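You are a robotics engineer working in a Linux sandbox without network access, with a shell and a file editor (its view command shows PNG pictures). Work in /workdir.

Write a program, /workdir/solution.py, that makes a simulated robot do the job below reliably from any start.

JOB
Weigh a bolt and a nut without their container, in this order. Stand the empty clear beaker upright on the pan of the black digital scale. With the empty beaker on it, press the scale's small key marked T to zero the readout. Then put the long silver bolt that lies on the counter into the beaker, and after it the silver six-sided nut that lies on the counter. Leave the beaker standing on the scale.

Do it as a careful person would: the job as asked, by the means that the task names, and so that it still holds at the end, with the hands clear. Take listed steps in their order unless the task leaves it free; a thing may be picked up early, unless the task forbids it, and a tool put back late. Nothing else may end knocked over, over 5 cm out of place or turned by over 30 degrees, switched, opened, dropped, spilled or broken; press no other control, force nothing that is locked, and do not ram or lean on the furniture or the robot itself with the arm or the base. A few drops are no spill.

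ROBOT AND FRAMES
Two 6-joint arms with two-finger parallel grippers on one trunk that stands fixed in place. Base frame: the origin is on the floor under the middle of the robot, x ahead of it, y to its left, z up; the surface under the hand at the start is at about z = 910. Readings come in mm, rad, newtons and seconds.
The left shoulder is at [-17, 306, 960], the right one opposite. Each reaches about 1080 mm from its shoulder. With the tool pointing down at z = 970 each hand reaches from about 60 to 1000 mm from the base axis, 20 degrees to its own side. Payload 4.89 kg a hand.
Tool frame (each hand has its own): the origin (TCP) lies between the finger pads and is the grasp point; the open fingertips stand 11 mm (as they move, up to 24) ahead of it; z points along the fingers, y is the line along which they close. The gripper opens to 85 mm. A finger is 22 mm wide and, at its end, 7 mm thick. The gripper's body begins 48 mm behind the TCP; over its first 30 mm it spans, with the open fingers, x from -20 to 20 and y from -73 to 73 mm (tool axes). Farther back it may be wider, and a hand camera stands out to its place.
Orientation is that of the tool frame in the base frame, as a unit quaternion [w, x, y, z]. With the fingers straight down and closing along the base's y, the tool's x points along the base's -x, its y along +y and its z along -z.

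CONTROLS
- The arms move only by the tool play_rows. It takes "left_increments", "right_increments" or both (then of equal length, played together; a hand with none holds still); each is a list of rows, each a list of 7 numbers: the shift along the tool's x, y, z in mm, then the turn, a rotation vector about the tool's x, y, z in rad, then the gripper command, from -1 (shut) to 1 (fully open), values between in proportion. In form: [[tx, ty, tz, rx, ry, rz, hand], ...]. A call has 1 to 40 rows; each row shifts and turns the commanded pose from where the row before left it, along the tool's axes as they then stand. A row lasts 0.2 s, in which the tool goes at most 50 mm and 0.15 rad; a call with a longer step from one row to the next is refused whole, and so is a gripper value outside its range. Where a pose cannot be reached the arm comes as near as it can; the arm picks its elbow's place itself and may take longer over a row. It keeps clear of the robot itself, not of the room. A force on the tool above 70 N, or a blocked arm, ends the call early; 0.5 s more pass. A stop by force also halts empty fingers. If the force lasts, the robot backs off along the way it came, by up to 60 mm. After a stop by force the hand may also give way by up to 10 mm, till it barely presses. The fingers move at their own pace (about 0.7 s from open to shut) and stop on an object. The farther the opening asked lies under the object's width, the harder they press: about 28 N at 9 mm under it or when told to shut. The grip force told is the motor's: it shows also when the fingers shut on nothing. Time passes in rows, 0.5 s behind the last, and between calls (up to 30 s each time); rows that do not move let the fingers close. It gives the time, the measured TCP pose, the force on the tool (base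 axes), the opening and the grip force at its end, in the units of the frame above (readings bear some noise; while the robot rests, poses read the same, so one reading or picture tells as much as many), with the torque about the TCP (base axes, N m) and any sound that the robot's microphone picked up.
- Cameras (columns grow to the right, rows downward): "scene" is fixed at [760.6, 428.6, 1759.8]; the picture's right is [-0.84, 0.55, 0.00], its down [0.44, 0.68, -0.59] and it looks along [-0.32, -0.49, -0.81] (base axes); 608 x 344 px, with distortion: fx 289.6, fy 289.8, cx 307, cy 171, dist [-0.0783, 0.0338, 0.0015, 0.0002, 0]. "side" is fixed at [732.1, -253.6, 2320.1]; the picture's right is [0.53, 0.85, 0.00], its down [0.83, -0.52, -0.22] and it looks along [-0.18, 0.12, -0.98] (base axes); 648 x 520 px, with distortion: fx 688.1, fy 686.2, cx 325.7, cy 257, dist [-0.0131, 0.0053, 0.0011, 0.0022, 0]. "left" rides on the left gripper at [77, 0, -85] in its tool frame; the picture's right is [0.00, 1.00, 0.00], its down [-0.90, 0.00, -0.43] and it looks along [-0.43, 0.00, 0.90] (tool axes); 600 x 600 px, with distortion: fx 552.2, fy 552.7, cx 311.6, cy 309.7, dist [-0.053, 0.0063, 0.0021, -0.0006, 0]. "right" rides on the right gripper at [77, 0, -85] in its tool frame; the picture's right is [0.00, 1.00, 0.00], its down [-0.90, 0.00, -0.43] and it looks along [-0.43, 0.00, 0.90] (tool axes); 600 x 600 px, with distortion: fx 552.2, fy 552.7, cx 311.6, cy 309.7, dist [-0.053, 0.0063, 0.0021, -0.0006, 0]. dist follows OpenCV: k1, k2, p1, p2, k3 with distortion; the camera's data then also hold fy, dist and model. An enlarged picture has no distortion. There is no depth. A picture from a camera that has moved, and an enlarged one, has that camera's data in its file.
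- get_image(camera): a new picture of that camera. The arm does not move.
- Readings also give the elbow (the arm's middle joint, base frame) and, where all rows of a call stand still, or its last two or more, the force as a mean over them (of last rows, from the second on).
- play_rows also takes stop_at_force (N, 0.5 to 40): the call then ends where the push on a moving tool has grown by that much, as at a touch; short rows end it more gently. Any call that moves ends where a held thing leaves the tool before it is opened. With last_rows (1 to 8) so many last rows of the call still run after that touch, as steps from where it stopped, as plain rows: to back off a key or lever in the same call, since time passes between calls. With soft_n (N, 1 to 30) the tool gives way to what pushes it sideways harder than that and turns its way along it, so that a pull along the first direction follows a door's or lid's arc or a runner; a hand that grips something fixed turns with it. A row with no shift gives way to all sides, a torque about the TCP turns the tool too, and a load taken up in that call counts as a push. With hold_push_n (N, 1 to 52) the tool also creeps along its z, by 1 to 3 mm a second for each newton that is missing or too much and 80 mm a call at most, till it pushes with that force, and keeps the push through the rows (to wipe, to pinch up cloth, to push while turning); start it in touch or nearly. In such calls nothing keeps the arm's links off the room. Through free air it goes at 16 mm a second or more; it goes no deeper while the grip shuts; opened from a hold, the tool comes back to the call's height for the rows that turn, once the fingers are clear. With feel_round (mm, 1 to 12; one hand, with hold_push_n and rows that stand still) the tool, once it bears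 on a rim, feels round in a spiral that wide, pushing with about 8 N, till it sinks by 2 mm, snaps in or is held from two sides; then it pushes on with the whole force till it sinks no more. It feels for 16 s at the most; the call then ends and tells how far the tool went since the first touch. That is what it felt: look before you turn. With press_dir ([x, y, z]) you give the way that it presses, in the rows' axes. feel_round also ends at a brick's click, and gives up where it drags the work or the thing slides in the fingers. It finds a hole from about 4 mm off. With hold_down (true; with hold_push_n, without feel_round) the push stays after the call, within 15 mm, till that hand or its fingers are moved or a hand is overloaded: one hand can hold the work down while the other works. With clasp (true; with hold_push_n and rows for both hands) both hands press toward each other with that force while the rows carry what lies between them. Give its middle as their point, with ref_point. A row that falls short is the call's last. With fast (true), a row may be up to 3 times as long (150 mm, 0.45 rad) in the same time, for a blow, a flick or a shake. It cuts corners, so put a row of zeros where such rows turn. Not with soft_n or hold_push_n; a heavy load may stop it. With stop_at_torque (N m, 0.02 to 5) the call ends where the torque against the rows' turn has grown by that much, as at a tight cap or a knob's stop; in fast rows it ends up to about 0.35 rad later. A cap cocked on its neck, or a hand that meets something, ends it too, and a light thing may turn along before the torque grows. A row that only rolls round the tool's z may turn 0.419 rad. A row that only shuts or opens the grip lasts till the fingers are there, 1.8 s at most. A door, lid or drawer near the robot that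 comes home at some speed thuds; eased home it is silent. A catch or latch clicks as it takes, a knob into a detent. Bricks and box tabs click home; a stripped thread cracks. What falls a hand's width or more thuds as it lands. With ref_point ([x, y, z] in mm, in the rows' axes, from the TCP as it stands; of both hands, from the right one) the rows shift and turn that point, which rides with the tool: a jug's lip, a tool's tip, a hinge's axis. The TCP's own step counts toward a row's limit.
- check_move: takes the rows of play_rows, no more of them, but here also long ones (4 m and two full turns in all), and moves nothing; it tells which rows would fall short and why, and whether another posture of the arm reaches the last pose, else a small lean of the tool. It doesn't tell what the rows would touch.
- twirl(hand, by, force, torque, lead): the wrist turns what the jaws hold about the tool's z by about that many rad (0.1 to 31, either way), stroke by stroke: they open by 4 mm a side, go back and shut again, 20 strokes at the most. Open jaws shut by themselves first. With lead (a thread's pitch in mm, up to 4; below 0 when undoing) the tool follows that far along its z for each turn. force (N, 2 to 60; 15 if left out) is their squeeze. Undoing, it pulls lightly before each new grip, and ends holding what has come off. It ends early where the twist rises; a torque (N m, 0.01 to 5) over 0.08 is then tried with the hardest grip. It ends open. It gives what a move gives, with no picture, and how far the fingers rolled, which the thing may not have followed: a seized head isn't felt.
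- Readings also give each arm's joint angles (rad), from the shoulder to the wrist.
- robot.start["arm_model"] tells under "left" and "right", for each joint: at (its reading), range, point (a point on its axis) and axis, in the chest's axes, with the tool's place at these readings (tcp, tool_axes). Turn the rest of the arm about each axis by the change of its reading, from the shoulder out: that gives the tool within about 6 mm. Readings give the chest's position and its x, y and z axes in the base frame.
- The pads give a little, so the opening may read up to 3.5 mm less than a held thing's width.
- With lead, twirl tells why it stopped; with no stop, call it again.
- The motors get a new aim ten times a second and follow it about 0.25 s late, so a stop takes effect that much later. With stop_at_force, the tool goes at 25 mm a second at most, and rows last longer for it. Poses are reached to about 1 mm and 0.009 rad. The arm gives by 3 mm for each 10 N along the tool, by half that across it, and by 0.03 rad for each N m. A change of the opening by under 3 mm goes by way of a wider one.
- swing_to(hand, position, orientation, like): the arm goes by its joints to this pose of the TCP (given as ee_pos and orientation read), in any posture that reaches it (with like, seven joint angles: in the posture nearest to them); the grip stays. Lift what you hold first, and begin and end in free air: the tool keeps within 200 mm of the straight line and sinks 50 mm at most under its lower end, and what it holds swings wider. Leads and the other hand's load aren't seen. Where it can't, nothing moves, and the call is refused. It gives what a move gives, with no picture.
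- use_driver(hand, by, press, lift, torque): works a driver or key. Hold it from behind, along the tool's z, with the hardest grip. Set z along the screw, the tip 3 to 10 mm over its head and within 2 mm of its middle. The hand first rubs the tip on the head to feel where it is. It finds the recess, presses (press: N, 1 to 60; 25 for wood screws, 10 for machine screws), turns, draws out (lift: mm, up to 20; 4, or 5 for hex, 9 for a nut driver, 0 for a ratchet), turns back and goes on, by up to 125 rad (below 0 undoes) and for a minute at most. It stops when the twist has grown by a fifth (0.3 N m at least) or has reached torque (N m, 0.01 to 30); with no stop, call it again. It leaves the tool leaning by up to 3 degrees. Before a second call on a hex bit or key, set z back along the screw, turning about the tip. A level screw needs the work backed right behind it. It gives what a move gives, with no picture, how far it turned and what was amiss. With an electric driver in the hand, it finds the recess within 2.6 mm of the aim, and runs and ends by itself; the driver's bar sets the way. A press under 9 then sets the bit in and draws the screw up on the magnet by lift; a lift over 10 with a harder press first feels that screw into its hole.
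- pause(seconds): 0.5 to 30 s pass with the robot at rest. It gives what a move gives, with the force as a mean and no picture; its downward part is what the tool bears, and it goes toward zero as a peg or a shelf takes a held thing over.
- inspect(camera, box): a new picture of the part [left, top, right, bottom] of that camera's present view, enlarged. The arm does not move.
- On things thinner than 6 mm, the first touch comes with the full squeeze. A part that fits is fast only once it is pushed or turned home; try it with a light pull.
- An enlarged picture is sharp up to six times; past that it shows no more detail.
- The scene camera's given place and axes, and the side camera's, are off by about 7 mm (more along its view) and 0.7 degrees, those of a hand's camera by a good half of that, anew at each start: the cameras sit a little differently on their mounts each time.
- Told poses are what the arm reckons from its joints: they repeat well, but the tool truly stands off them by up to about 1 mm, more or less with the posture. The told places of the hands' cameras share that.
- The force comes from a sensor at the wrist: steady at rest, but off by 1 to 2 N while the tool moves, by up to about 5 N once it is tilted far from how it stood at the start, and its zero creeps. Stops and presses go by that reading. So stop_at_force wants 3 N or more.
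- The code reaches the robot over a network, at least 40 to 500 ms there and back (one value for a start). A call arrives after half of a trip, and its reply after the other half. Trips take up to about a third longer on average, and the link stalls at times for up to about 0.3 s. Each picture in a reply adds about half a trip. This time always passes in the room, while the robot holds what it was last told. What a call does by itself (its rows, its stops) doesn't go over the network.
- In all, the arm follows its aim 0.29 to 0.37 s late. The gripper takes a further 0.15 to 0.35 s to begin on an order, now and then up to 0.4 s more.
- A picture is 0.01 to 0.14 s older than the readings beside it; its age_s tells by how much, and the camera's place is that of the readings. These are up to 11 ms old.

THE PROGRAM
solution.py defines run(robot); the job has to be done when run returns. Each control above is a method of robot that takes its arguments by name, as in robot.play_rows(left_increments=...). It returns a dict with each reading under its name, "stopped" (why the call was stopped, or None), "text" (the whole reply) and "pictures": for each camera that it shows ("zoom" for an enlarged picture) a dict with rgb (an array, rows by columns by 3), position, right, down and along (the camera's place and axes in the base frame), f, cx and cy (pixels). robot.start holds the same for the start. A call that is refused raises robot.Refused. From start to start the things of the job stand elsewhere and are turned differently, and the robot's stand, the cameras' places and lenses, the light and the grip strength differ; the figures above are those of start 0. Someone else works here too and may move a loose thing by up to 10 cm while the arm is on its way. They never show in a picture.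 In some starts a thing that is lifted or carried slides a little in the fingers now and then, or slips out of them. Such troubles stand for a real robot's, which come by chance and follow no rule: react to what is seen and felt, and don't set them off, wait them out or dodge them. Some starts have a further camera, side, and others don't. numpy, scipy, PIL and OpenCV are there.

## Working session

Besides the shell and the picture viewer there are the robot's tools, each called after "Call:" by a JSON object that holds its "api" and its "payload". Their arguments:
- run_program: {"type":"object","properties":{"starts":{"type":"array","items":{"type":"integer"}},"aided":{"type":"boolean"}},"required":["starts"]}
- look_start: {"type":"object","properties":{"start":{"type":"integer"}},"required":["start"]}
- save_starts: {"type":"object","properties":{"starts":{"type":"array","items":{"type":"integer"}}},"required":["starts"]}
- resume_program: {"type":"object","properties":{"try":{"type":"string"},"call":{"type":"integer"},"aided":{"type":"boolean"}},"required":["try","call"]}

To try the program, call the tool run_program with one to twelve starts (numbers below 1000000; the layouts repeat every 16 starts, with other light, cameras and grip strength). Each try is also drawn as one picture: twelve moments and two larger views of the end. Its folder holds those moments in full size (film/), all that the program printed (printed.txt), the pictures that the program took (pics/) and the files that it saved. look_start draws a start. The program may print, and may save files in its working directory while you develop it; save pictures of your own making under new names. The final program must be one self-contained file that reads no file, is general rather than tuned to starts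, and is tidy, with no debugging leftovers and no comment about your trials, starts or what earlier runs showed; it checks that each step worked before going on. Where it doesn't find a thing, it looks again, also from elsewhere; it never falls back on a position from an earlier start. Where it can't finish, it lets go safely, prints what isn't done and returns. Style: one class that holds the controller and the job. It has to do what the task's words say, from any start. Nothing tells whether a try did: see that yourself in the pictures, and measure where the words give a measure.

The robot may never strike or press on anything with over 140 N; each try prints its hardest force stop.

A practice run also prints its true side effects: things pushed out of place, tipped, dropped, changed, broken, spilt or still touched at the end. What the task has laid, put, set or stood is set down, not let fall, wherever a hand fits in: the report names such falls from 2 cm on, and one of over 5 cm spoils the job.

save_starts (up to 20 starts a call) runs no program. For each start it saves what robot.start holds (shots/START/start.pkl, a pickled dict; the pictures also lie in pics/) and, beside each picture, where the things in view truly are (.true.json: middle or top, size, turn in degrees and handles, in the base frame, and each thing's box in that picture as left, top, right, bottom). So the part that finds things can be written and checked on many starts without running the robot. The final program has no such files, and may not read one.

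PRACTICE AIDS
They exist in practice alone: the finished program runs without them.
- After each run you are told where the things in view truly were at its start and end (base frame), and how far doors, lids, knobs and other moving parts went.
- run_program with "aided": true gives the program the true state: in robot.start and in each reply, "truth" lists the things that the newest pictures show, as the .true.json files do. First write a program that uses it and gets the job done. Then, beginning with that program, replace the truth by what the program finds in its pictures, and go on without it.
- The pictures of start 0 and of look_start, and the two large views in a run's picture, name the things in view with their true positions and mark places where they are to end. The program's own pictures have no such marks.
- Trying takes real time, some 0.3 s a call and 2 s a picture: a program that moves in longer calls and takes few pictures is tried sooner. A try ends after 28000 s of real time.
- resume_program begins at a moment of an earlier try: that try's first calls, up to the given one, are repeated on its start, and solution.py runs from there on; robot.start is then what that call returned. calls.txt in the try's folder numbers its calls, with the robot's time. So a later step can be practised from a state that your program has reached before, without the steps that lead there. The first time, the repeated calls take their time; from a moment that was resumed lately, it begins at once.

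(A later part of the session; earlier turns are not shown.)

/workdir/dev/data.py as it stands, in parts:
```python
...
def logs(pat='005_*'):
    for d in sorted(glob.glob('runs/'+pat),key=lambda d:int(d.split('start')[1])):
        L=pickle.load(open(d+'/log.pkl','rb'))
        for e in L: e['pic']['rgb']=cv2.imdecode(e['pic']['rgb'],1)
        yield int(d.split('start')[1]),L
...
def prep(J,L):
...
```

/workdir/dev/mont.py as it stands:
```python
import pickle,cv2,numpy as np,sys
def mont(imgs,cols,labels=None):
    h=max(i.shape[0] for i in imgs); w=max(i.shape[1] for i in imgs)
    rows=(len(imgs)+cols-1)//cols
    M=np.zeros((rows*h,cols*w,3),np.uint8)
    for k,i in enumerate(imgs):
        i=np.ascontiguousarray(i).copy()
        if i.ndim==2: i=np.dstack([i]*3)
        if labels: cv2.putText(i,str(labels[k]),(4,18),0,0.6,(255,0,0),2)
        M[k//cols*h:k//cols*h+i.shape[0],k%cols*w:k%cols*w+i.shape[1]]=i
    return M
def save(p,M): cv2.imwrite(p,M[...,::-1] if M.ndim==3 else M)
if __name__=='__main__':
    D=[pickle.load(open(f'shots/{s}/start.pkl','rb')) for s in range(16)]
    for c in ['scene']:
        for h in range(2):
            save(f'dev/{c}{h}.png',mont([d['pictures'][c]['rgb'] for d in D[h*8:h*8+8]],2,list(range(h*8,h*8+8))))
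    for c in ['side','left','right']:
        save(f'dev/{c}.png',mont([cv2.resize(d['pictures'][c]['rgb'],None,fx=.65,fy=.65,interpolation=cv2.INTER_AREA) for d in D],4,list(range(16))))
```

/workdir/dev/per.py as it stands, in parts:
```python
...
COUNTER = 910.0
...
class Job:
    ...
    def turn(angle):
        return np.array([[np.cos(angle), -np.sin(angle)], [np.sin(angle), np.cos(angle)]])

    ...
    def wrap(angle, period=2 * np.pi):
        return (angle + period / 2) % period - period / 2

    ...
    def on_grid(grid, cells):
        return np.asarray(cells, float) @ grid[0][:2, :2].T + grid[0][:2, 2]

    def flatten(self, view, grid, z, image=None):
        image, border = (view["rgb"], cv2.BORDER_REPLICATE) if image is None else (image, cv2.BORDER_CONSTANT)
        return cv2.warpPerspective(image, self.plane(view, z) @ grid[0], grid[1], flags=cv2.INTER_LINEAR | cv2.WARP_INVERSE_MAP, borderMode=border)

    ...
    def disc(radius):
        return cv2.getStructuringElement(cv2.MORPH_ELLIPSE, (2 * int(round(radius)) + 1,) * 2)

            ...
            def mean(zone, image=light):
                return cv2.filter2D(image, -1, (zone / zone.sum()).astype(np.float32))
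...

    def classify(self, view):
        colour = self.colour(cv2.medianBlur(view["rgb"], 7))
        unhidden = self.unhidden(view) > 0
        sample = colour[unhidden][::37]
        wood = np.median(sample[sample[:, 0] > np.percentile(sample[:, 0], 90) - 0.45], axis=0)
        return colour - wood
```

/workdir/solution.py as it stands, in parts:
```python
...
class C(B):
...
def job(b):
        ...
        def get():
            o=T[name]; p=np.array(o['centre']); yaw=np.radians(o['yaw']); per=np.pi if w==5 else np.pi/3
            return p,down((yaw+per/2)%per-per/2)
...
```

View /workdir/dev/m.png

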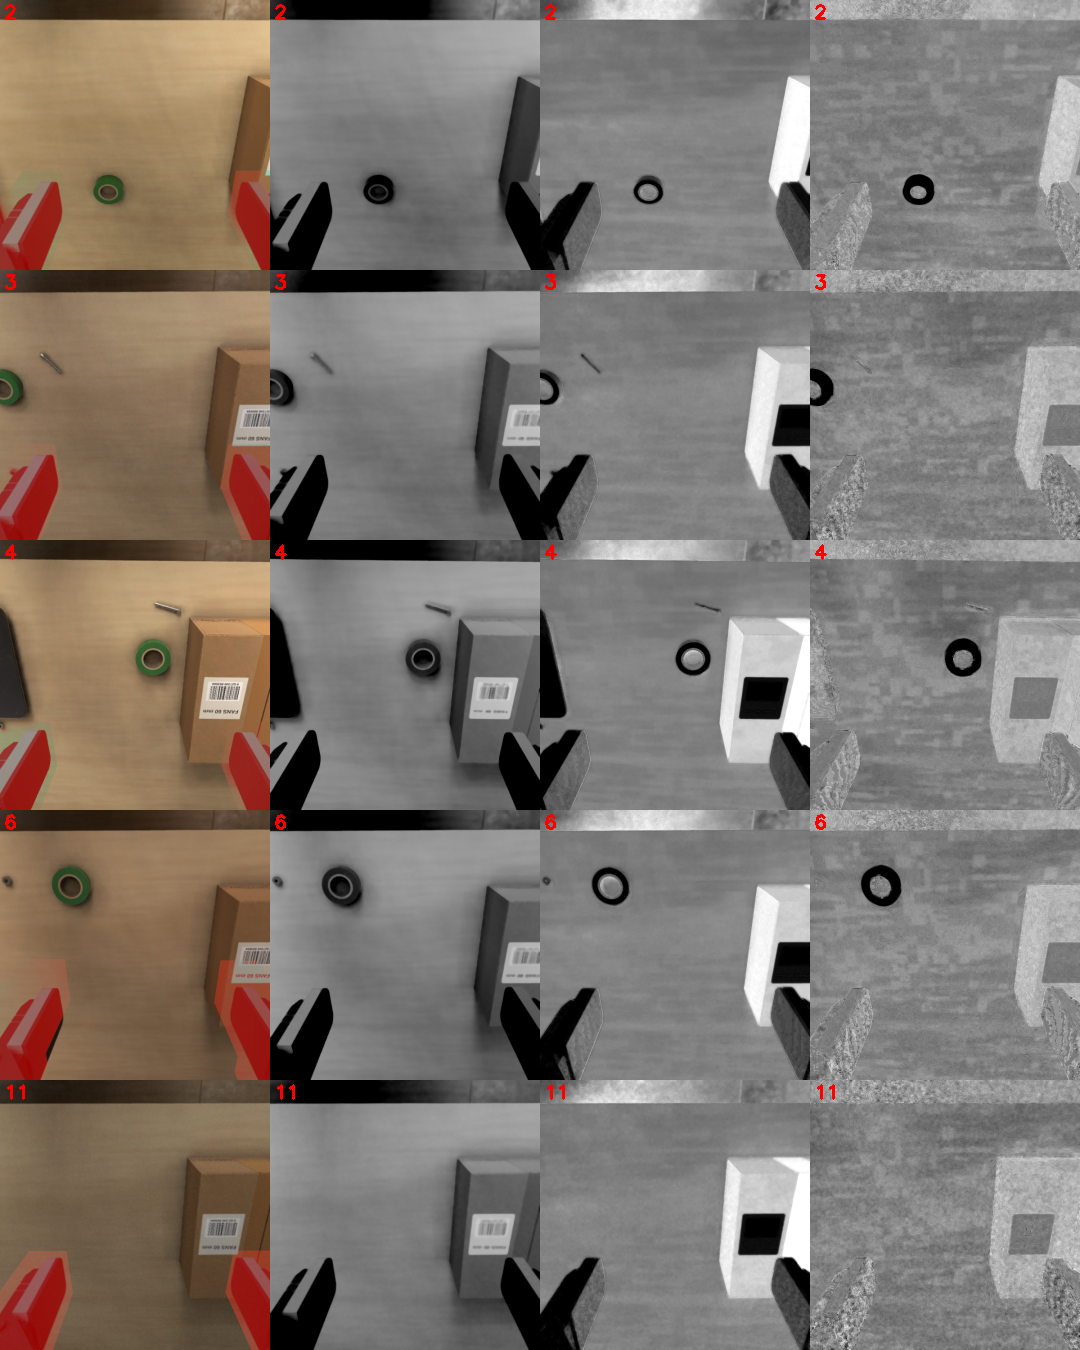

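```bash
cd /workdir && python3 - <<'E'
s=open('dev/per.py').read()
s=s[:s.index("    def classify")]
s+='''    def bare_counter(self, view):
        """Masks of the pixels that show the bare counter, and of those that show something black."""
        colour = self.colour(cv2.medianBlur(view["rgb"], 7))
        unhidden = self.unhidden(view) > 0
        sample = colour[unhidden][::37]
        sample = sample[sample[:, 0] > np.percentile(sample[:, 0], 90) - 0.45]
        wood = np.median(sample, axis=0)
        self.dbg = wood
        off = colour - wood
        bare = (off[..., 0] > -0.9) & (np.abs(off[..., 1]) < 0.12) & (np.abs(off[..., 2]) < 0.07)
        bare = cv2.medianBlur(np.uint8(bare) * 255, 11) * unhidden
        return bare, np.uint8((off[..., 0] < -1.0) & (off[..., 1] < 0) & unhidden) * 255

    def find_parts(self, view, near, reach, z, cell=0.4):
        grid = self.grid(near, np.add(reach, 35), cell)
        rgb, seen = self.flatten(view, grid, z + 4), self.seen(view, grid, z + 4)
        colour = cv2.GaussianBlur(self.colour(rgb), (0, 0), max(0.5 / cell, 0.7))
        off = colour - self.colour(cv2.medianBlur(rgb, 2 * round(20 / cell) + 1))
        contrast = np.hypot(off[..., 0] / 0.3, np.minimum(off[..., 1], 0) / 0.11) * seen
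        mask = cv2.morphologyEx(np.uint8(contrast > 1), cv2.MORPH_CLOSE, self.disc(1.5 / cell))
        bare = self.flatten(view, grid, z + 4, self.bare_counter(view)[0]) > 127
        labels, _ = ndimage.label(mask)
        parts, pad = [], round(10 / cell)
        for index, box in enumerate(ndimage.find_objects(labels), 1):
            if not 8 < max(side.stop - side.start for side in box) * cell < 60:
                continue
            box = tuple(slice(max(side.start - pad, 0), side.stop + pad) for side in box)
            blob = labels[box] == index
            apart = ndimage.distance_transform_edt(~blob) * cell
            if blob.sum() * cell ** 2 < 40 or not seen[box][apart < 2].all():
                continue
            points = self.on_grid(grid, np.argwhere(blob)[:, ::-1] + (box[1].start, box[0].start))
            axis = np.linalg.eigh(np.cov(points.T))[1][:, 1]
            yaw = np.arctan2(axis[1], axis[0])
            low, high = np.percentile(points @ self.turn(yaw), (1, 99), axis=0)
            place, (length, width) = self.turn(yaw) @ (low + high) / 2, high - low
            slope = ndimage.sobel(colour[box][..., 0], 1) + 1j * ndimage.sobel(colour[box][..., 0], 0)
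            six = np.sum((np.abs(slope) ** 2 * np.exp(6j * np.angle(slope)))[apart < 1]) / np.sum((np.abs(slope) ** 2)[apart < 1])
            parts.append(dict(place=place, yaw=yaw, length=length, width=width, area=blob.sum() * cell ** 2, contrast=contrast[box][blob].mean(), light=off[box][blob][:,0].mean(), warm=off[box][blob][:,1].mean(),
                              bare=bare[box][(apart > 4) & (apart < 9)].mean(), six=abs(six), flat=np.angle(six) / 6 + np.pi / 2))
        return parts
'''
open('dev/per.py','w').write(s)
E
cat > dev/t3.py <<'E'
from data import *
from per import *
np.set_printoptions(precision=2,suppress=True,linewidth=200)
R={};F=[];I=[];lab=[]
for s,L in logs():
    if s==6: continue
    J=Job(); prep(J,L); W=[]
    for e in L:
        v=e['view']; tag=e['tag']
        if not tag.startswith(('survey','far','part','near')): continue
        tp={n:e['truth'][n] for n in('40 mm M5 bolt','M8 nut')}
        if tag in('survey','far'): P=J.find_parts(v,(e['pose'][0][0]+200,e['pose'][0][1]),(320,300),COUNTER,1.0)
        else: P=J.find_parts(v,e['pose'][0],90,COUNTER)
        if e['cam']=='left': W.append(J.dbg)
        used=set()
        for n,o in tp.items():
            c=np.array(o['centre'])
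            if c[2]>916: continue
            hit=[i for i,p in enumerate(P) if np.linalg.norm(p['place']-c[:2])<15]
            g=J.grid(c,(25,6) if n[0]=='4' else 10,1.,np.radians(o['yaw'])); vis=J.seen(v,g,914).all() and (tag in('survey','far') or np.abs(c[:2]-e['pose'][0][:2]).max()<90)
            used|=set(hit)
            if hit:
                p=P[hit[0]]; da=np.degrees(J.wrap(p['yaw']-np.radians(o['yaw']),np.pi) if n[0]=='4' else J.wrap(p['flat']-np.radians(o['yaw']),np.pi/3))
                R.setdefault((n,tag[:4]),[]).append([*((p['place']-c[:2])@J.turn(np.radians(o['yaw']))),da,p['length'],p['width'],p['area'],p['contrast'],p['light'],p['warm'],p['bare'],p['six']])
            elif vis: print('MISS',s,tag,n,c)
            if vis and tag[:4] in ('part','far') and np.abs(c[:2]-e['pose'][0][:2]).max()<(90 if tag!='far' else 0): I.append(J.flatten(v,J.grid(c,32,.3),914)); lab.append(s)
        for i,p in enumerate(P):
            if i not in used and p['bare']>.4: F.append((s,tag,e['cam'],np.array([*p['place'],p['length'],p['width'],p['area'],p['contrast'],p['light'],p['warm'],p['bare'],p['six']])))
    print(s,'wood',np.min(W,0),np.max(W,0))
for k,v in sorted(R.items()): print(k,len(v),'\n  ',np.min(v,0),'\n  ',np.max(v,0))
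for f in F: print(*f)
save('dev/m.png',mont(I,6,lab))
E
python3 dev/t3.py
```

```text
0 wood [4.78 0.39 0.01] [4.94 0.41 0.02]
2 wood [ 4.76  0.43 -0.01] [ 5.11  0.48 -0.01]
3 wood [4.72 0.38 0.03] [4.95 0.4  0.04]
4 wood [4.8  0.42 0.  ] [5.02 0.45 0.02]
5 wood [ 4.63  0.4  -0.05] [ 4.78  0.41 -0.04]
7 wood [4.95 0.46 0.02] [5.11 0.48 0.03]
8 wood [ 4.72  0.38 -0.02] [ 5.07  0.41 -0.01]
9 wood [4.79 0.43 0.01] [4.99 0.46 0.03]
MISS 10 survey 40 mm M5 bolt [357. 229. 914.]
MISS 10 near5 40 mm M5 bolt [357. 229. 914.]
10 wood [4.71 0.46 0.04] [5.02 0.49 0.06]
11 wood [ 4.63  0.36 -0.01] [4.84 0.38 0.01]
12 wood [ 4.64  0.35 -0.03] [ 4.81  0.36 -0.02]
('40 mm M5 bolt', 'far') 4 
   [ -2.48  -1.86  -1.27  44.55   7.42 345.     1.6   -0.43  -0.12   1.     0.3 ] 
   [  0.58   2.23   1.32  48.4   10.72 480.     2.03  -0.27  -0.08   1.     0.79]
('40 mm M5 bolt', 'near') 9 
   [ -3.65  -2.06  -2.08  45.04   7.24 249.12   1.78  -0.5   -0.15   0.99   0.07] 
   [  0.55   1.69   2.37  47.89  11.69 462.08   2.2   -0.34  -0.04   1.     0.8 ]
('40 mm M5 bolt', 'part') 11 
   [ -1.71  -0.81  -2.75  44.1    7.57 263.52   1.66  -0.44  -0.14   1.     0.13] 
   [  0.17   1.63   1.77  48.16  10.36 438.56   2.1   -0.25  -0.08   1.     0.85]
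('40 mm M5 bolt', 'surv') 12 
   [ -1.92  -2.27  -2.54  44.77   7.09 280.     1.53  -0.43  -0.18   0.93   0.11] 
   [  0.89   2.29   1.82  47.9   10.45 435.     2.02  -0.05  -0.07   1.     0.81]
('M8 nut', 'far') 15 
   [ -2.53  -3.31  -4.32  16.63  11.58 195.     1.71  -0.74  -0.18   0.86   0.05] 
   [  1.01   3.97   4.87  20.45  17.09 306.     2.76  -0.24  -0.09   1.     0.42]
('M8 nut', 'near') 11 
   [ -2.04  -2.35  -1.32  14.33  12.59 165.6    1.87  -0.76  -0.19   1.     0.3 ] 
   [  2.08   1.55   1.77  18.    14.89 232.     3.    -0.12  -0.14   1.     0.52]
('M8 nut', 'part') 12 
   [ -3.52  -3.03  -3.12  16.91  10.49 169.12   1.92  -0.7   -0.15   1.     0.22] 
   [  2.59   1.7    2.74  20.39  14.55 266.56   2.74  -0.29  -0.11   1.     0.46]
('M8 nut', 'surv') 12 
   [ -2.08  -2.76  -2.58  17.05  12.45 204.     1.8   -0.67  -0.17   1.     0.03] 
   [  1.75   6.25  11.05  20.06  14.79 266.     2.49  -0.3   -0.07   1.     0.4 ]
0 survey left [421.04  17.87  34.84  11.01 235.     2.33  -0.58  -0.13   0.59   0.35]
0 survey left [628.21  21.2   32.72  10.28 212.     2.3   -0.47  -0.18   0.59   0.26]
0 survey left [442.55 586.95  23.89  13.28 207.     1.47  -0.44   0.18   0.55   0.65]
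0 survey right [ 700.57 -707.47   41.71   12.83  346.      1.84   -0.31   -0.02    0.41    0.66]
0 survey right [ 661.85 -679.59   36.65   10.26  209.      2.77   -0.8    -0.03    0.58    0.44]
0 survey right [ 661.49 -408.13   48.17   12.44  224.      2.66   -0.68   -0.01    0.56    0.52]
0 survey right [ 664.07 -407.29   24.08   17.34  328.      2.51   -0.73   -0.03    0.58    0.14]
0 survey right [ 631.39 -124.29   31.59   15.58  267.      1.91   -0.35   -0.14    0.61    0.31]
0 survey right [ 420.36 -123.83   32.87   11.87  269.      2.09   -0.49   -0.13    0.59    0.37]
0 far left [ 621.23 -136.85   33.3    10.61  240.      2.03   -0.44   -0.13    0.6     0.22]
0 far left [624.13  21.73  35.09  13.74 310.     1.66  -0.36  -0.07   0.58   0.42]
2 survey left [797.18 -31.51  33.3   11.12 250.     2.58  -0.65  -0.13   0.59   0.23]
2 survey left [591.66 -30.53  34.36  10.81 251.     2.47  -0.59  -0.16   0.59   0.18]
2 survey left [798.78 125.19  31.1   10.22 244.     2.42  -0.6   -0.13   0.6    0.17]
2 survey left [327.53 587.85  12.13   4.35  44.     1.09   0.16  -0.1    0.87   0.04]
2 survey left [442.54 635.25  20.73  15.45 197.     1.64  -0.49   0.21   0.57   0.73]
2 survey right [ 661.17 -623.72   42.02   13.08  243.      2.63   -0.7    -0.01    0.58    0.39]
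2 survey right [ 661.48 -363.41   33.47   16.84  316.      2.46   -0.66   -0.01    0.57    0.11]
2 far left [791.68 -30.36  31.66  12.03 229.     2.23  -0.5   -0.15   0.6    0.26]
2 far left [773.75  18.6   11.34   4.8   47.     1.27   0.38   0.09   0.49   0.37]
2 far left [585.07 127.05  37.95  11.77 234.     2.83  -0.71  -0.16   0.58   0.2 ]
2 far left [792.02 127.46  32.59   9.6  204.     2.36  -0.53  -0.16   0.6    0.23]
2 far left [794.13 123.14  31.45  13.64 323.     1.44  -0.35  -0.04   0.6    0.35]
2 part13 left [792.75 123.79  28.23  15.56 318.88   1.58  -0.35  -0.05   0.6    0.31]
3 survey left [420.7  -63.48  34.5   11.31 230.     1.99  -0.47  -0.12   0.59   0.26]
3 survey left [629.77 -59.32  29.03   9.81 197.     2.11  -0.4   -0.17   0.54   0.41]
3 survey left [441.13 587.42  21.08  12.85 190.     1.42  -0.43   0.18   0.58   0.59]
3 survey left [674.07 591.99  18.     3.48  53.     1.15  -0.03  -0.13   0.52   0.24]
3 survey left [426.1  639.21  33.69   2.48  66.     1.05  -0.09  -0.11   0.72   0.47]
3 survey right [ 663.06 -674.73   46.1    12.53  232.      2.64   -0.71   -0.02    0.56    0.41]
3 survey right [ 570.94 -486.15   16.46    4.89   71.      1.52    0.18   -0.15    1.      0.23]
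3 survey right [ 561.6  -479.4     8.95    4.74   42.      1.48    0.18   -0.15    1.      0.29]
3 survey right [ 629.66 -207.59   33.92   10.89  204.      2.34   -0.47   -0.18    0.58    0.13]
3 survey right [ 421.37 -202.95   37.11   12.35  259.      2.32   -0.56   -0.13    0.58    0.23]
3 survey right [424.43 -50.7   37.4   11.53 212.     2.73  -0.72  -0.13   0.59   0.21]
3 far left [625.69 -58.86  29.6   14.52 272.     1.52  -0.34  -0.06   0.59   0.21]
4 survey left [626.29  60.95  32.1    9.49 192.     2.41  -0.43  -0.21   0.59   0.26]
4 survey left [422.46 219.21  37.29  11.47 227.     2.74  -0.69  -0.15   0.59   0.23]
4 survey left [626.94 218.63  33.3    9.99 216.     2.19  -0.38  -0.19   0.59   0.25]
4 survey left [625.36 210.55  33.07   9.75 189.     1.37  -0.25  -0.08   0.57   0.35]
4 survey left [445.65 537.34  27.97  14.58 234.     1.37  -0.41   0.2    0.52   0.42]
4 survey left [721.97 547.62  36.07  12.61 365.     1.03  -0.2    0.01   0.47   0.87]
4 survey right [ 662.64 -454.87   34.03   10.65  213.      2.84   -0.82   -0.04    0.59    0.45]
4 survey right [ 779.93 -397.51   13.29    3.65   43.      1.86    0.55    0.05    0.45    0.56]
4 far left [620.18  62.86  30.62  14.27 238.     2.01  -0.34  -0.16   0.54   0.42]
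4 far left [620.83 222.6   34.76  10.71 197.     2.09  -0.4   -0.16   0.49   0.31]
4 far left [624.3  214.65  22.31  16.96 207.     1.24  -0.25  -0.06   0.49   0.14]
4 part13 left [618.74  59.26  37.03  10.65 189.6    2.54  -0.47  -0.2    0.57   0.25]
4 part13 left [622.24 219.42  37.1   14.19 230.24   2.09  -0.36  -0.16   0.55   0.37]
5 survey left [421.57 -75.66  38.34  12.05 239.     2.78  -0.74  -0.13   0.59   0.22]
5 survey left [626.84 -76.6   35.25  10.83 216.     2.58  -0.55  -0.19   0.52   0.18]
5 survey left [422.38  78.65  34.7   10.92 227.     2.55  -0.63  -0.14   0.58   0.2 ]
5 survey left [627.5   78.8   33.91   9.85 210.     2.31  -0.43  -0.19   0.59   0.31]
5 survey left [445.23 535.11  27.91   6.22 156.     1.32  -0.4    0.17   0.57   0.33]
5 survey right [ 661.85 -460.4    42.97   12.77  238.      2.8    -0.73   -0.03    0.56    0.42]
5 survey right [ 780.2  -399.17   14.31    3.38   42.      1.67    0.49    0.04    0.45    0.65]
5 survey right [ 416.46 -155.23   25.54    6.19   79.      1.2    -0.36    0.03    1.      0.35]
5 survey right [420.71 -63.21  34.32  11.39 243.     1.98  -0.45  -0.12   0.57   0.2 ]
5 far left [619.95 -76.7   34.86  13.07 250.     2.01  -0.4   -0.13   0.59   0.26]
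5 far left [620.6   80.87  35.82  14.73 297.     1.9   -0.36  -0.12   0.56   0.4 ]
7 survey left [421.24 -36.83  34.52  10.81 224.     2.17  -0.52  -0.13   0.59   0.23]
7 survey left [631.46 -34.78  31.86   9.64 211.     2.13  -0.4   -0.18   0.59   0.26]
7 survey left [445.12 538.18  27.    13.04 203.     1.36  -0.41   0.2    0.53   0.48]
7 survey left [527.1  532.7   53.9    0.    56.     1.24  -0.06  -0.13   0.5    0.94]
7 survey left [726.78 551.97  14.35   3.73  43.     1.05  -0.06  -0.11   0.58   0.38]
7 survey right [ 571.26 -516.8    17.08    9.7    59.      1.08    0.08   -0.11    1.      0.3 ]
7 survey right [ 778.05 -392.57   14.38    3.18   42.      1.71    0.51    0.04    0.45    0.73]
7 survey right [ 627.09 -180.2    33.28   10.2   200.      2.35   -0.48   -0.18    0.6     0.14]
7 far left [623.25 -32.2   31.48  15.52 283.     1.59  -0.31  -0.08   0.56   0.26]
7 part5 left [623.68 -26.1   19.86   3.61  57.6    1.99  -0.4   -0.16   0.53   0.31]
8 survey left [ 519.36 -132.5    35.68   11.17  259.      2.58   -0.63   -0.16    0.59    0.26]
8 survey left [518.13  23.27  32.98  10.3  237.     2.3   -0.51  -0.16   0.6    0.33]
8 survey left [725.16  23.57  31.03  10.26 220.     2.45  -0.53  -0.18   0.58   0.37]
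8 survey left [344.3   59.7   37.5    1.    76.     1.21   0.36   0.03   0.53   1.  ]
8 survey left [445.76 536.64  28.37  14.44 251.     1.46  -0.44   0.2    0.51   0.32]
8 survey left [724.64 545.05  38.53   6.39 181.     1.16  -0.07  -0.12   0.6    0.55]
8 survey right [ 540.93 -499.55   39.22   11.78  172.      1.1     0.19   -0.1     1.      0.37]
8 survey right [ 662.85 -458.72   43.48   13.59  242.      2.64   -0.7    -0.01    0.56    0.42]
8 survey right [ 781.1  -394.27   14.35    3.34   43.      1.64    0.49    0.04    0.46    0.71]
8 survey right [ 728.41 -120.25   31.74   12.54  250.      2.18   -0.48   -0.14    0.61    0.24]
8 far left [ 716.85 -134.11   32.76    9.32  214.      2.41   -0.46   -0.19    0.58    0.24]
8 far left [647.   -81.99  37.31   7.54 128.     1.52  -0.32  -0.11   0.54   0.08]
8 far left [718.41  24.64  33.72  12.88 268.     1.86  -0.32  -0.13   0.58   0.5 ]
9 survey left [ 419.04 -100.98   32.96   10.89  227.      2.06   -0.46   -0.14    0.58    0.29]
9 survey left [442.02 587.2   22.84  15.   217.     1.6   -0.48   0.2    0.55   0.73]
9 survey right [ 660.78 -673.65   47.95   12.47  248.      2.57   -0.65   -0.02    0.56    0.46]
9 survey right [ 663.27 -403.23   36.56   10.47  212.      2.66   -0.76   -0.03    0.56    0.41]
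9 survey right [ 662.22 -409.65   23.18   16.41  334.      2.48   -0.7    -0.06    0.57    0.17]
9 survey right [ 628.59 -248.56   29.55   12.06  218.      1.98   -0.34   -0.17    0.6     0.28]
9 survey right [ 420.3  -243.58   33.95   11.02  243.      2.48   -0.64   -0.14    0.58    0.2 ]
9 survey right [422.74 -90.6   37.31  11.79 224.     2.65  -0.68  -0.14   0.58   0.24]
9 survey right [628.4  -90.45  32.6    9.72 202.     2.19  -0.41  -0.18   0.58   0.15]
9 far left [621.05 -95.76  26.8   14.35 221.     1.43  -0.29  -0.07   0.57   0.05]
10 survey left [576.15 -80.91  34.85  10.1  243.     2.56  -0.62  -0.16   0.59   0.2 ]
10 survey left [780.04  77.42  33.8   11.66 232.     2.51  -0.61  -0.14   0.59   0.25]
10 survey left [440.07 584.75  26.14  11.65 189.     1.45  -0.43   0.19   0.57   0.67]
10 survey left [532.3  580.99  44.04   1.02  49.     1.2   -0.08  -0.13   0.49   0.9 ]
10 survey right [ 325.35 -731.56   10.73    5.55   56.      1.17    0.16   -0.11    0.6     0.15]
10 survey right [ 660.38 -680.58   35.35   10.81  226.      2.54   -0.74   -0.01    0.58    0.48]
10 survey right [ 660.37 -402.97   36.12   10.4   214.      2.52   -0.72   -0.      0.57    0.51]
10 survey right [ 681.98 -278.83   16.33    6.15   94.      1.48    0.19   -0.15    1.      0.03]
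10 survey right [782.55 -70.12  33.73  11.7  256.     2.06  -0.44  -0.14   0.58   0.22]
10 survey right [573.02 -69.19  32.49  11.5  279.     1.8   -0.31  -0.14   0.55   0.37]
10 far left [773.67 -80.76  34.24  10.09 197.     2.43  -0.51  -0.18   0.58   0.26]
10 far left [772.94  77.93  34.58   9.87 218.     2.17  -0.43  -0.16   0.6    0.32]
10 part5 left [307.51 280.56  51.65  39.87 195.84   1.63  -0.18   0.03   0.73   0.73]
10 part13 left [772.35  75.38  38.61  15.48 296.8    2.08  -0.41  -0.12   0.57   0.44]
11 survey left [443.51 534.19  23.92  12.33 194.     1.33  -0.4    0.21   0.55   0.41]
11 survey right [ 661.1  -459.4    46.28   12.76  233.      2.73   -0.71   -0.02    0.57    0.44]
11 survey right [ 781.78 -392.26   16.41    3.17   44.      1.71    0.51    0.04    0.47    0.64]
11 survey right [ 421.11 -296.75   36.49   11.5   221.      2.53   -0.66   -0.13    0.58    0.17]
11 survey right [ 628.09 -296.53   36.01   11.86  204.      2.47   -0.51   -0.19    0.59    0.26]
11 survey right [ 421.25 -141.61   33.38    9.67  194.      2.63   -0.68   -0.14    0.57    0.12]
11 survey right [ 627.32 -140.88   35.76   10.61  219.      2.42   -0.51   -0.18    0.59    0.17]
11 far left [ 625.68 -148.24   22.55   14.66  259.      1.35   -0.31   -0.04    0.55    0.16]
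11 part5 left [ 623.99 -144.82   24.04   11.05  201.44    1.8    -0.35   -0.1     0.76    0.18]
11 part13 left [ 429.01 -209.53   59.7    47.3  1552.      2.7    -0.01   -0.1     0.4     0.4 ]
11 part13 left [ 422.13 -147.2    35.06   10.89  224.8     2.4    -0.55   -0.15    0.6     0.22]
11 near13 left [ 335.55 -136.49   26.01    2.95   52.48    1.09   -0.33    0.16    0.46    0.84]
12 survey left [627.52  46.59  34.84  11.09 196.     2.57  -0.52  -0.2    0.59   0.22]
12 survey left [421.28  49.1   35.16  11.91 241.     2.63  -0.68  -0.14   0.58   0.16]
12 survey left [422.32 203.77  36.7   10.76 208.     2.76  -0.7   -0.16   0.58   0.17]
12 survey left [628.97 202.67  34.68  10.3  206.     2.4   -0.43  -0.21   0.59   0.27]
12 survey left [335.81 561.38  15.39   6.5   51.     1.29  -0.39   0.13   0.84   0.48]
12 survey left [442.13 586.13  22.15  12.44 177.     1.4   -0.42   0.19   0.58   0.6 ]
12 survey right [ 663.53 -680.41   36.98   10.48  215.      2.72   -0.78   -0.      0.58    0.45]
12 survey right [ 666.12 -407.11   24.12   16.42  321.      2.57   -0.75   -0.02    0.59    0.22]
12 far left [622.48  48.06  33.26  14.33 229.     2.36  -0.43  -0.19   0.56   0.42]
12 far left [620.28 207.39  33.42   9.45 201.     2.    -0.41  -0.15   0.57   0.23]
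12 far left [624.15 202.65  20.65  12.28 202.     1.22  -0.3   -0.03   0.56   0.18]
12 part5 left [614.18 202.11  44.77  19.94 304.48   1.33  -0.3   -0.01   0.57   0.33]
```

View /workdir/dev/m.png

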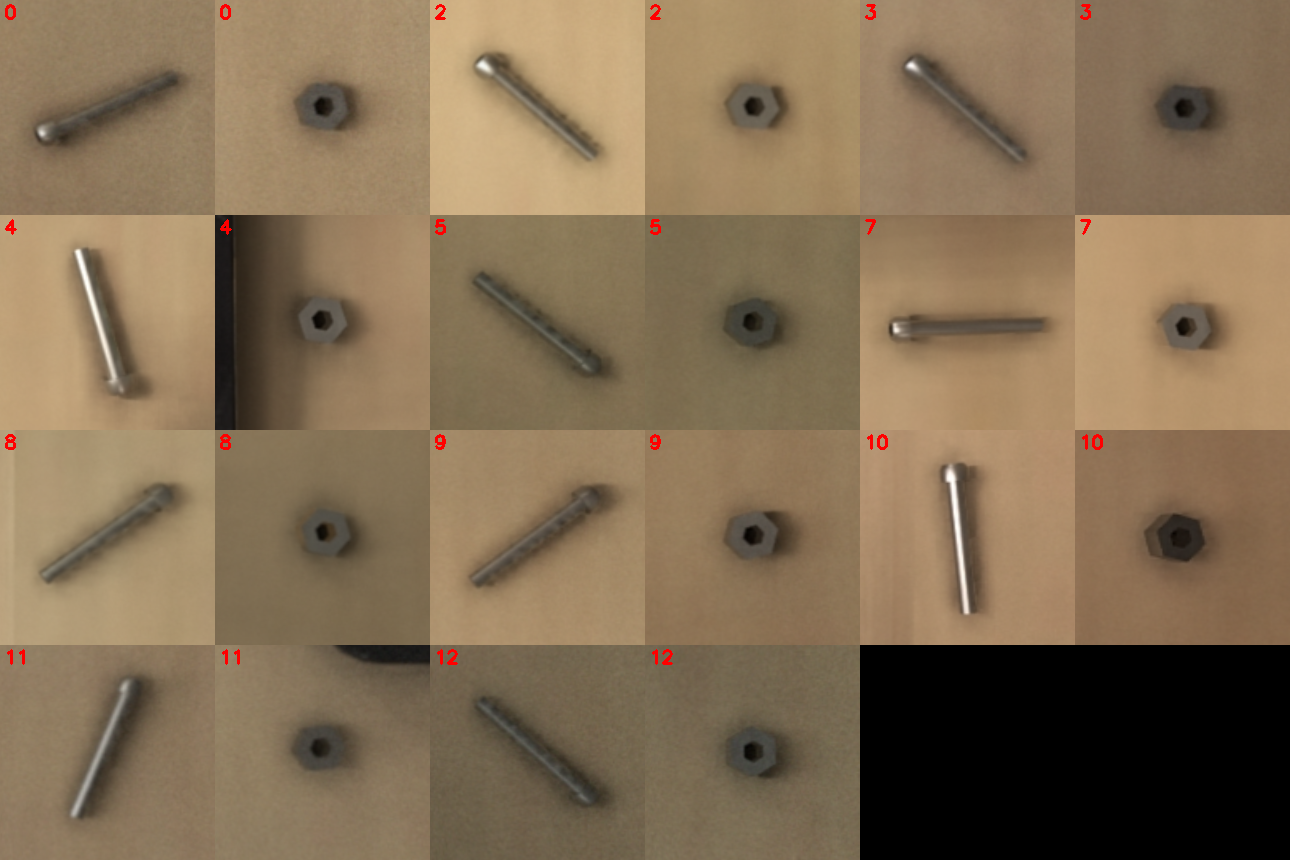

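Create /workdir/dev/main.py:
```python
"""Weigh a bolt and a nut: beaker onto the scale, press T, bolt in, nut in.

Lengths are in mm and angles in rad, in the base frame. A pose is a pair
(place of the TCP, matrix whose columns are the tool's axes).
"""
import itertools

import cv2
import numpy as np
from scipy import ndimage, optimize
from scipy.spatial.transform import Rotation

# The robot.
SIDE = {"left": 1, "right": -1}
UPPER_ARM, FOREARM = 425.0, 392.0
WRIST_ASIDE, WRIST_LINK, WRIST_BEHIND = 134.0, 100.0, 242.0
CAMERA_PLACE = np.array([77.0, 0.0, -85.0])
CAMERA_SLANT = 0.445
OPEN = 85.0
FREE_STEP, CARRY_STEP, TURN_STEP = 45.0, 25.0, 0.14  # the most in one row
ROOM = 15.0  # clearance that the arm keeps where it can

# The counter, and the layers (heights over it) in which obstacles are mapped.
COUNTER = 910.0
LAYERS = np.array([0.0, 22.0, 35.0, 50.0, 70.0, 95.0, 130.0, 500.0])

# The scale. Its own axes start at the readout, x toward the pan.
SCALE_TOP = COUNTER + 18.0
SCALE_MIDDLE, SCALE_HALF, SCALE_CORNER = np.array([86.0, 0.0]), np.array([110.0, 85.0]), 18.0
PAN_MIDDLE, PAN_HALF = np.array([104.0, 0.0]), np.array([70.0, 73.0])
READOUT_HALF = np.array([12.0, 30.0])
KEY, KEY_TOP = np.array([0.5, -55.0]), SCALE_TOP + 2.5
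MARKS = np.vstack([READOUT_HALF * [(-1, -1), (-1, 1), (1, 1), (1, -1)], KEY])

# The beaker.
BEAKER_RADIUS, BEAKER_HEIGHT = 35.0, 95.0
RIM_RADIUS, RIM_HEIGHT = 34.4, 93.8  # of the dark line that the rim shows
GRIP_HEIGHT = 70.0

# Per part: the limits of its outline's length and width and of the opening that
# holds it, and how far under the rim the TCP gets before the knuckles meet the glass.
PARTS = {
    "bolt": dict(length=(37, 56), width=(3, 15), held=(3, 11), depth=18.5),
    "nut": dict(length=(11, 25), width=(5, 20), held=(4, 17), depth=17.0),
}

TRIES = 8


class Weighing:
    """The controller and the job. A step that fails raises RuntimeError and is tried again."""

    def __init__(self, robot):
        self.robot = robot
        self.readings = robot.start
        self.aim = {hand: self.pose(hand) for hand in SIDE}
        self.gap = dict.fromkeys(SIDE, OPEN)
        self.shoulder = {
            hand: np.add(robot.start["chest position"], robot.start["arm_model"][hand]["point"][0])
            for hand in SIDE}
        self.mount = {}  # hand -> measured shift and turn of its camera
        self.views = []  # the hand cameras' pictures so far
        self.map = self.grid((650, 0), (480, 950), 3.0)
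        self.clearance = None  # per layer, each map cell's distance to an obstacle
        self.front = None  # x of the counter's front edge
        self.scale = None  # x and y of the readout, and the scale's yaw
        self.things = {}  # name -> the latest sighting
        self.load = None  # what is in a hand
        self.beaker_stands = False
        self.before = None  # the scale from above, before the next part goes in
        self.dropped = False

    # ---------------------------------------------------------------- the job

    def run(self):
        steps = [("find the scale", self.get_bearings),
                 ("stand the beaker on the scale", self.stand_beaker),
                 ("zero the readout", self.zero_readout),
                 ("put the bolt into the beaker", lambda: self.put_in("bolt")),
                 ("put the nut into the beaker", lambda: self.put_in("nut"))]
        while steps and any(self.attempt(*steps[0]) for _ in range(TRIES)):
            print("Done:", steps.pop(0)[0])
        for hand in SIDE:
            self.attempt("take the hands clear", lambda: self.park(hand))
        if steps:
            print("Not done:", "; ".join(name for name, _ in steps))

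    def attempt(self, name, step):
        """Run a step with empty hands, leave them empty, and tell whether it worked."""
        worked = True
        for action in (step, self.let_go):
            try:
                action()
            except (RuntimeError, self.robot.Refused) as trouble:
                print(f"Trying to {name}: {trouble}")
                worked = False
        return worked

    @staticmethod
    def require(condition, trouble):
        if not condition:
            raise RuntimeError(trouble)

    def get_bearings(self):
        """Look over the counter from its front, then calibrate both hand cameras on the scale."""
        if not self.views:
            for hand in SIDE:
                self.look(hand, self.robot.start)
            for hand in SIDE:
                self.park(hand)
                self.look(hand)
        for hand in SIDE:
            if hand not in self.mount:
                self.make_way_for(hand)
                self.park(hand, 220.0)
                self.look(hand)
                self.calibrate(hand)

    def stand_beaker(self):
        self.locate("beaker")
        if not self.on_pan(self.things["beaker"]):
            self.carry_beaker(self.pick("beaker"))
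            self.let_go()
            self.locate("beaker")
            self.require(self.on_pan(self.things["beaker"]), "the beaker is not on the pan")
        self.beaker_stands = True

    def zero_readout(self):
        hand = self.at_work()
        self.require(not self.shows_zero(self.look_at_readout(hand)) or self.pressed,
                     "the readout does not show the beaker's weight")
        key = np.append(self.from_scale(KEY), KEY_TOP + self.tip_ahead(0))
        self.set_gap(hand, 0.0)
        press = self.best_pose(hand, lambda axes: [key + (0, 0, 12), key], (0, 0.1))
        self.travel(hand, press)
        touched = self.move(hand, self.raised(press, -19), 1.5, stop_at_force=6)
        self.pressed = self.pressed or touched
        self.move(hand, self.raised(press, 20))
        self.require(touched, "the key was not felt")
        self.require(self.shows_zero(self.look_at_readout(hand)), "the readout is not at zero")

    def put_in(self, part):
        if not self.beaker_stands:
            self.stand_beaker()
            self.before = None
        if self.before is None:
            self.before = self.overview()
        elif self.dropped and self.arrived(part, released_inside=False):
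            return
        self.locate(part)
        hand = self.pick(part)
        self.dropped = True
        self.carry_part(hand)
        self.lower_into_beaker(hand, part)
        self.require(self.arrived(part, released_inside=True), f"the {part} does not show")

    def arrived(self, part, released_inside):
        """Compare the scale with how it was: is the part weighed now, and in the beaker?"""
        view = self.overview()
        was, now = self.glyphs(self.before), self.glyphs(view)
        weighed = (was ^ now).sum() > 0.35 * (was | now).sum()
        middle = self.things["beaker"]["place"]
        grid = self.grid(middle, 170, 0.5)
        change = self.change(self.before, view, grid, SCALE_TOP + 4)
        radius = np.linalg.norm(self.cells(grid) - middle, axis=2)
        inside = ((change > 1) & (radius < 30)).sum() * 0.5 ** 2 > 35
        if weighed and (inside or released_inside):
            self.before, self.dropped = view, False
            self.things.pop(part, None)
            return True
        for blob in self.blobs(view, grid, SCALE_TOP + 4, (change > 1) & (radius > 36), part):
            self.things[part] = dict(blob, level=self.level_at(blob["place"]))
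        return False

    def on_pan(self, beaker):
        off_middle = self.to_scale(beaker["place"]) - PAN_MIDDLE
        return beaker["level"] == SCALE_TOP and self.outside(off_middle, PAN_HALF) < -BEAKER_RADIUS

    # ---------------------------------------------------------------- handling things

    def pick(self, name):
        """Grasp a thing once it is seen to lie still under the hand. Returns the hand."""
        hover = 58.0 if name == "beaker" else 32.0
        for _ in range(TRIES):
            planned = self.things[name]
            hand, grasp, gap = self.plan_grasp(name, hover)
            self.make_way_for(hand)
            self.set_gap(hand, gap)
            self.travel(hand, self.raised(grasp, hover))
            if not self.sight(name, self.look(hand)):
                self.locate(name)
            elif self.same_place(planned, self.things[name], 2.5):
                break
        else:
            raise RuntimeError(f"the {name} is not seen lying still")
        thing = self.things[name]
        grasp = (grasp[0] + np.append(thing["place"] - planned["place"], 0), grasp[1])
        try:
            self.close_on(hand, name, grasp)
        except RuntimeError:
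            self.set_gap(hand, gap)
            self.move(hand, self.raised(grasp, hover), CARRY_STEP)
            raise
        place, axes = self.aim[hand]
        foot = axes.T @ (np.append(thing["place"], thing["level"]) - place)
        self.load = dict(name=name, hand=hand, foot=foot, width=self.width(hand))
        if name in PARTS:
            self.require(self.width(hand) < PARTS[name]["held"][1],
                         f"the {name} has to be laid in the open and taken anew")
        return hand

    def close_on(self, hand, name, grasp):
        thing = self.things[name]
        short = 0.0 if name == "beaker" else 5.0
        blocked = self.move(hand, self.raised(grasp, short), 5, stop_at_force=3.5)
        self.require(not blocked, f"the fingers met something over the {name}")
        if name in PARTS:
            self.require(self.feel_down(hand, 11), f"no surface was felt under the {name}")
            growth = self.tip_ahead(10) - self.tip_ahead(self.gap[hand])
            self.move(hand, self.raised(self.aim[hand], 1.2 + min(growth, 3.5)))
        self.sight(name, self.look(hand))
        self.require(self.same_place(thing, self.things[name], 6), f"the {name} has moved")
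        low, high = (PARTS[name]["held"][0], 50) if name in PARTS else (66, 74)
        self.set_gap(hand, 0.0 if name in PARTS else 2 * BEAKER_RADIUS - 11)
        self.require(low < self.width(hand) < high, f"the fingers missed the {name}")

    def same_place(self, first, second, tolerance):
        turned = abs(self.wrap(first["yaw"] - second["yaw"], np.pi)) * (first["length"] > 30)
        return np.linalg.norm(first["place"] - second["place"]) < tolerance and turned < 0.15

    def plan_grasp(self, name, hover):
        """Choose hand, pose and opening; in a tight spot, first map it from other sides."""
        thing = self.things[name]
        for yaw in (1.5, 2.6, -1.5, -2.6, None):
            choice, room = self.cheapest(self.grasps(name, hover))
            self.require(choice, f"the {name} is out of reach")
            if room > 6 or yaw is None or self.mapped(thing["place"], yaw):
                break
            self.look_at(np.append(thing["place"], thing["level"]), 330, [choice[0]], yaw)
        self.require(room > -2, f"the hand has no room at the {name}")
        return choice

    def mapped(self, place, yaw):
        """Whether a hand has already looked at this place from that side."""
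        return any(np.linalg.norm(view["pose"][0][:2] - place) < 100
                   and abs(self.wrap(self.yaw_of(view["pose"]) - yaw)) < 0.3 for view in self.views)

    def grasps(self, name, hover):
        """Yield (cost, hand, opening, poses to check, choice) for each way to take a thing."""
        thing = self.things[name]
        foot = np.append(thing["place"], thing["level"])
        pan = np.append(self.from_scale(PAN_MIDDLE), SCALE_TOP)
        for hand in SIDE:
            if self.arm(hand, (pan + (0, 0, 135), self.pointing_down(0, 0.1))) is None:
                continue
            for twist, pitch in itertools.product(np.radians(np.arange(0, 360, 15)),
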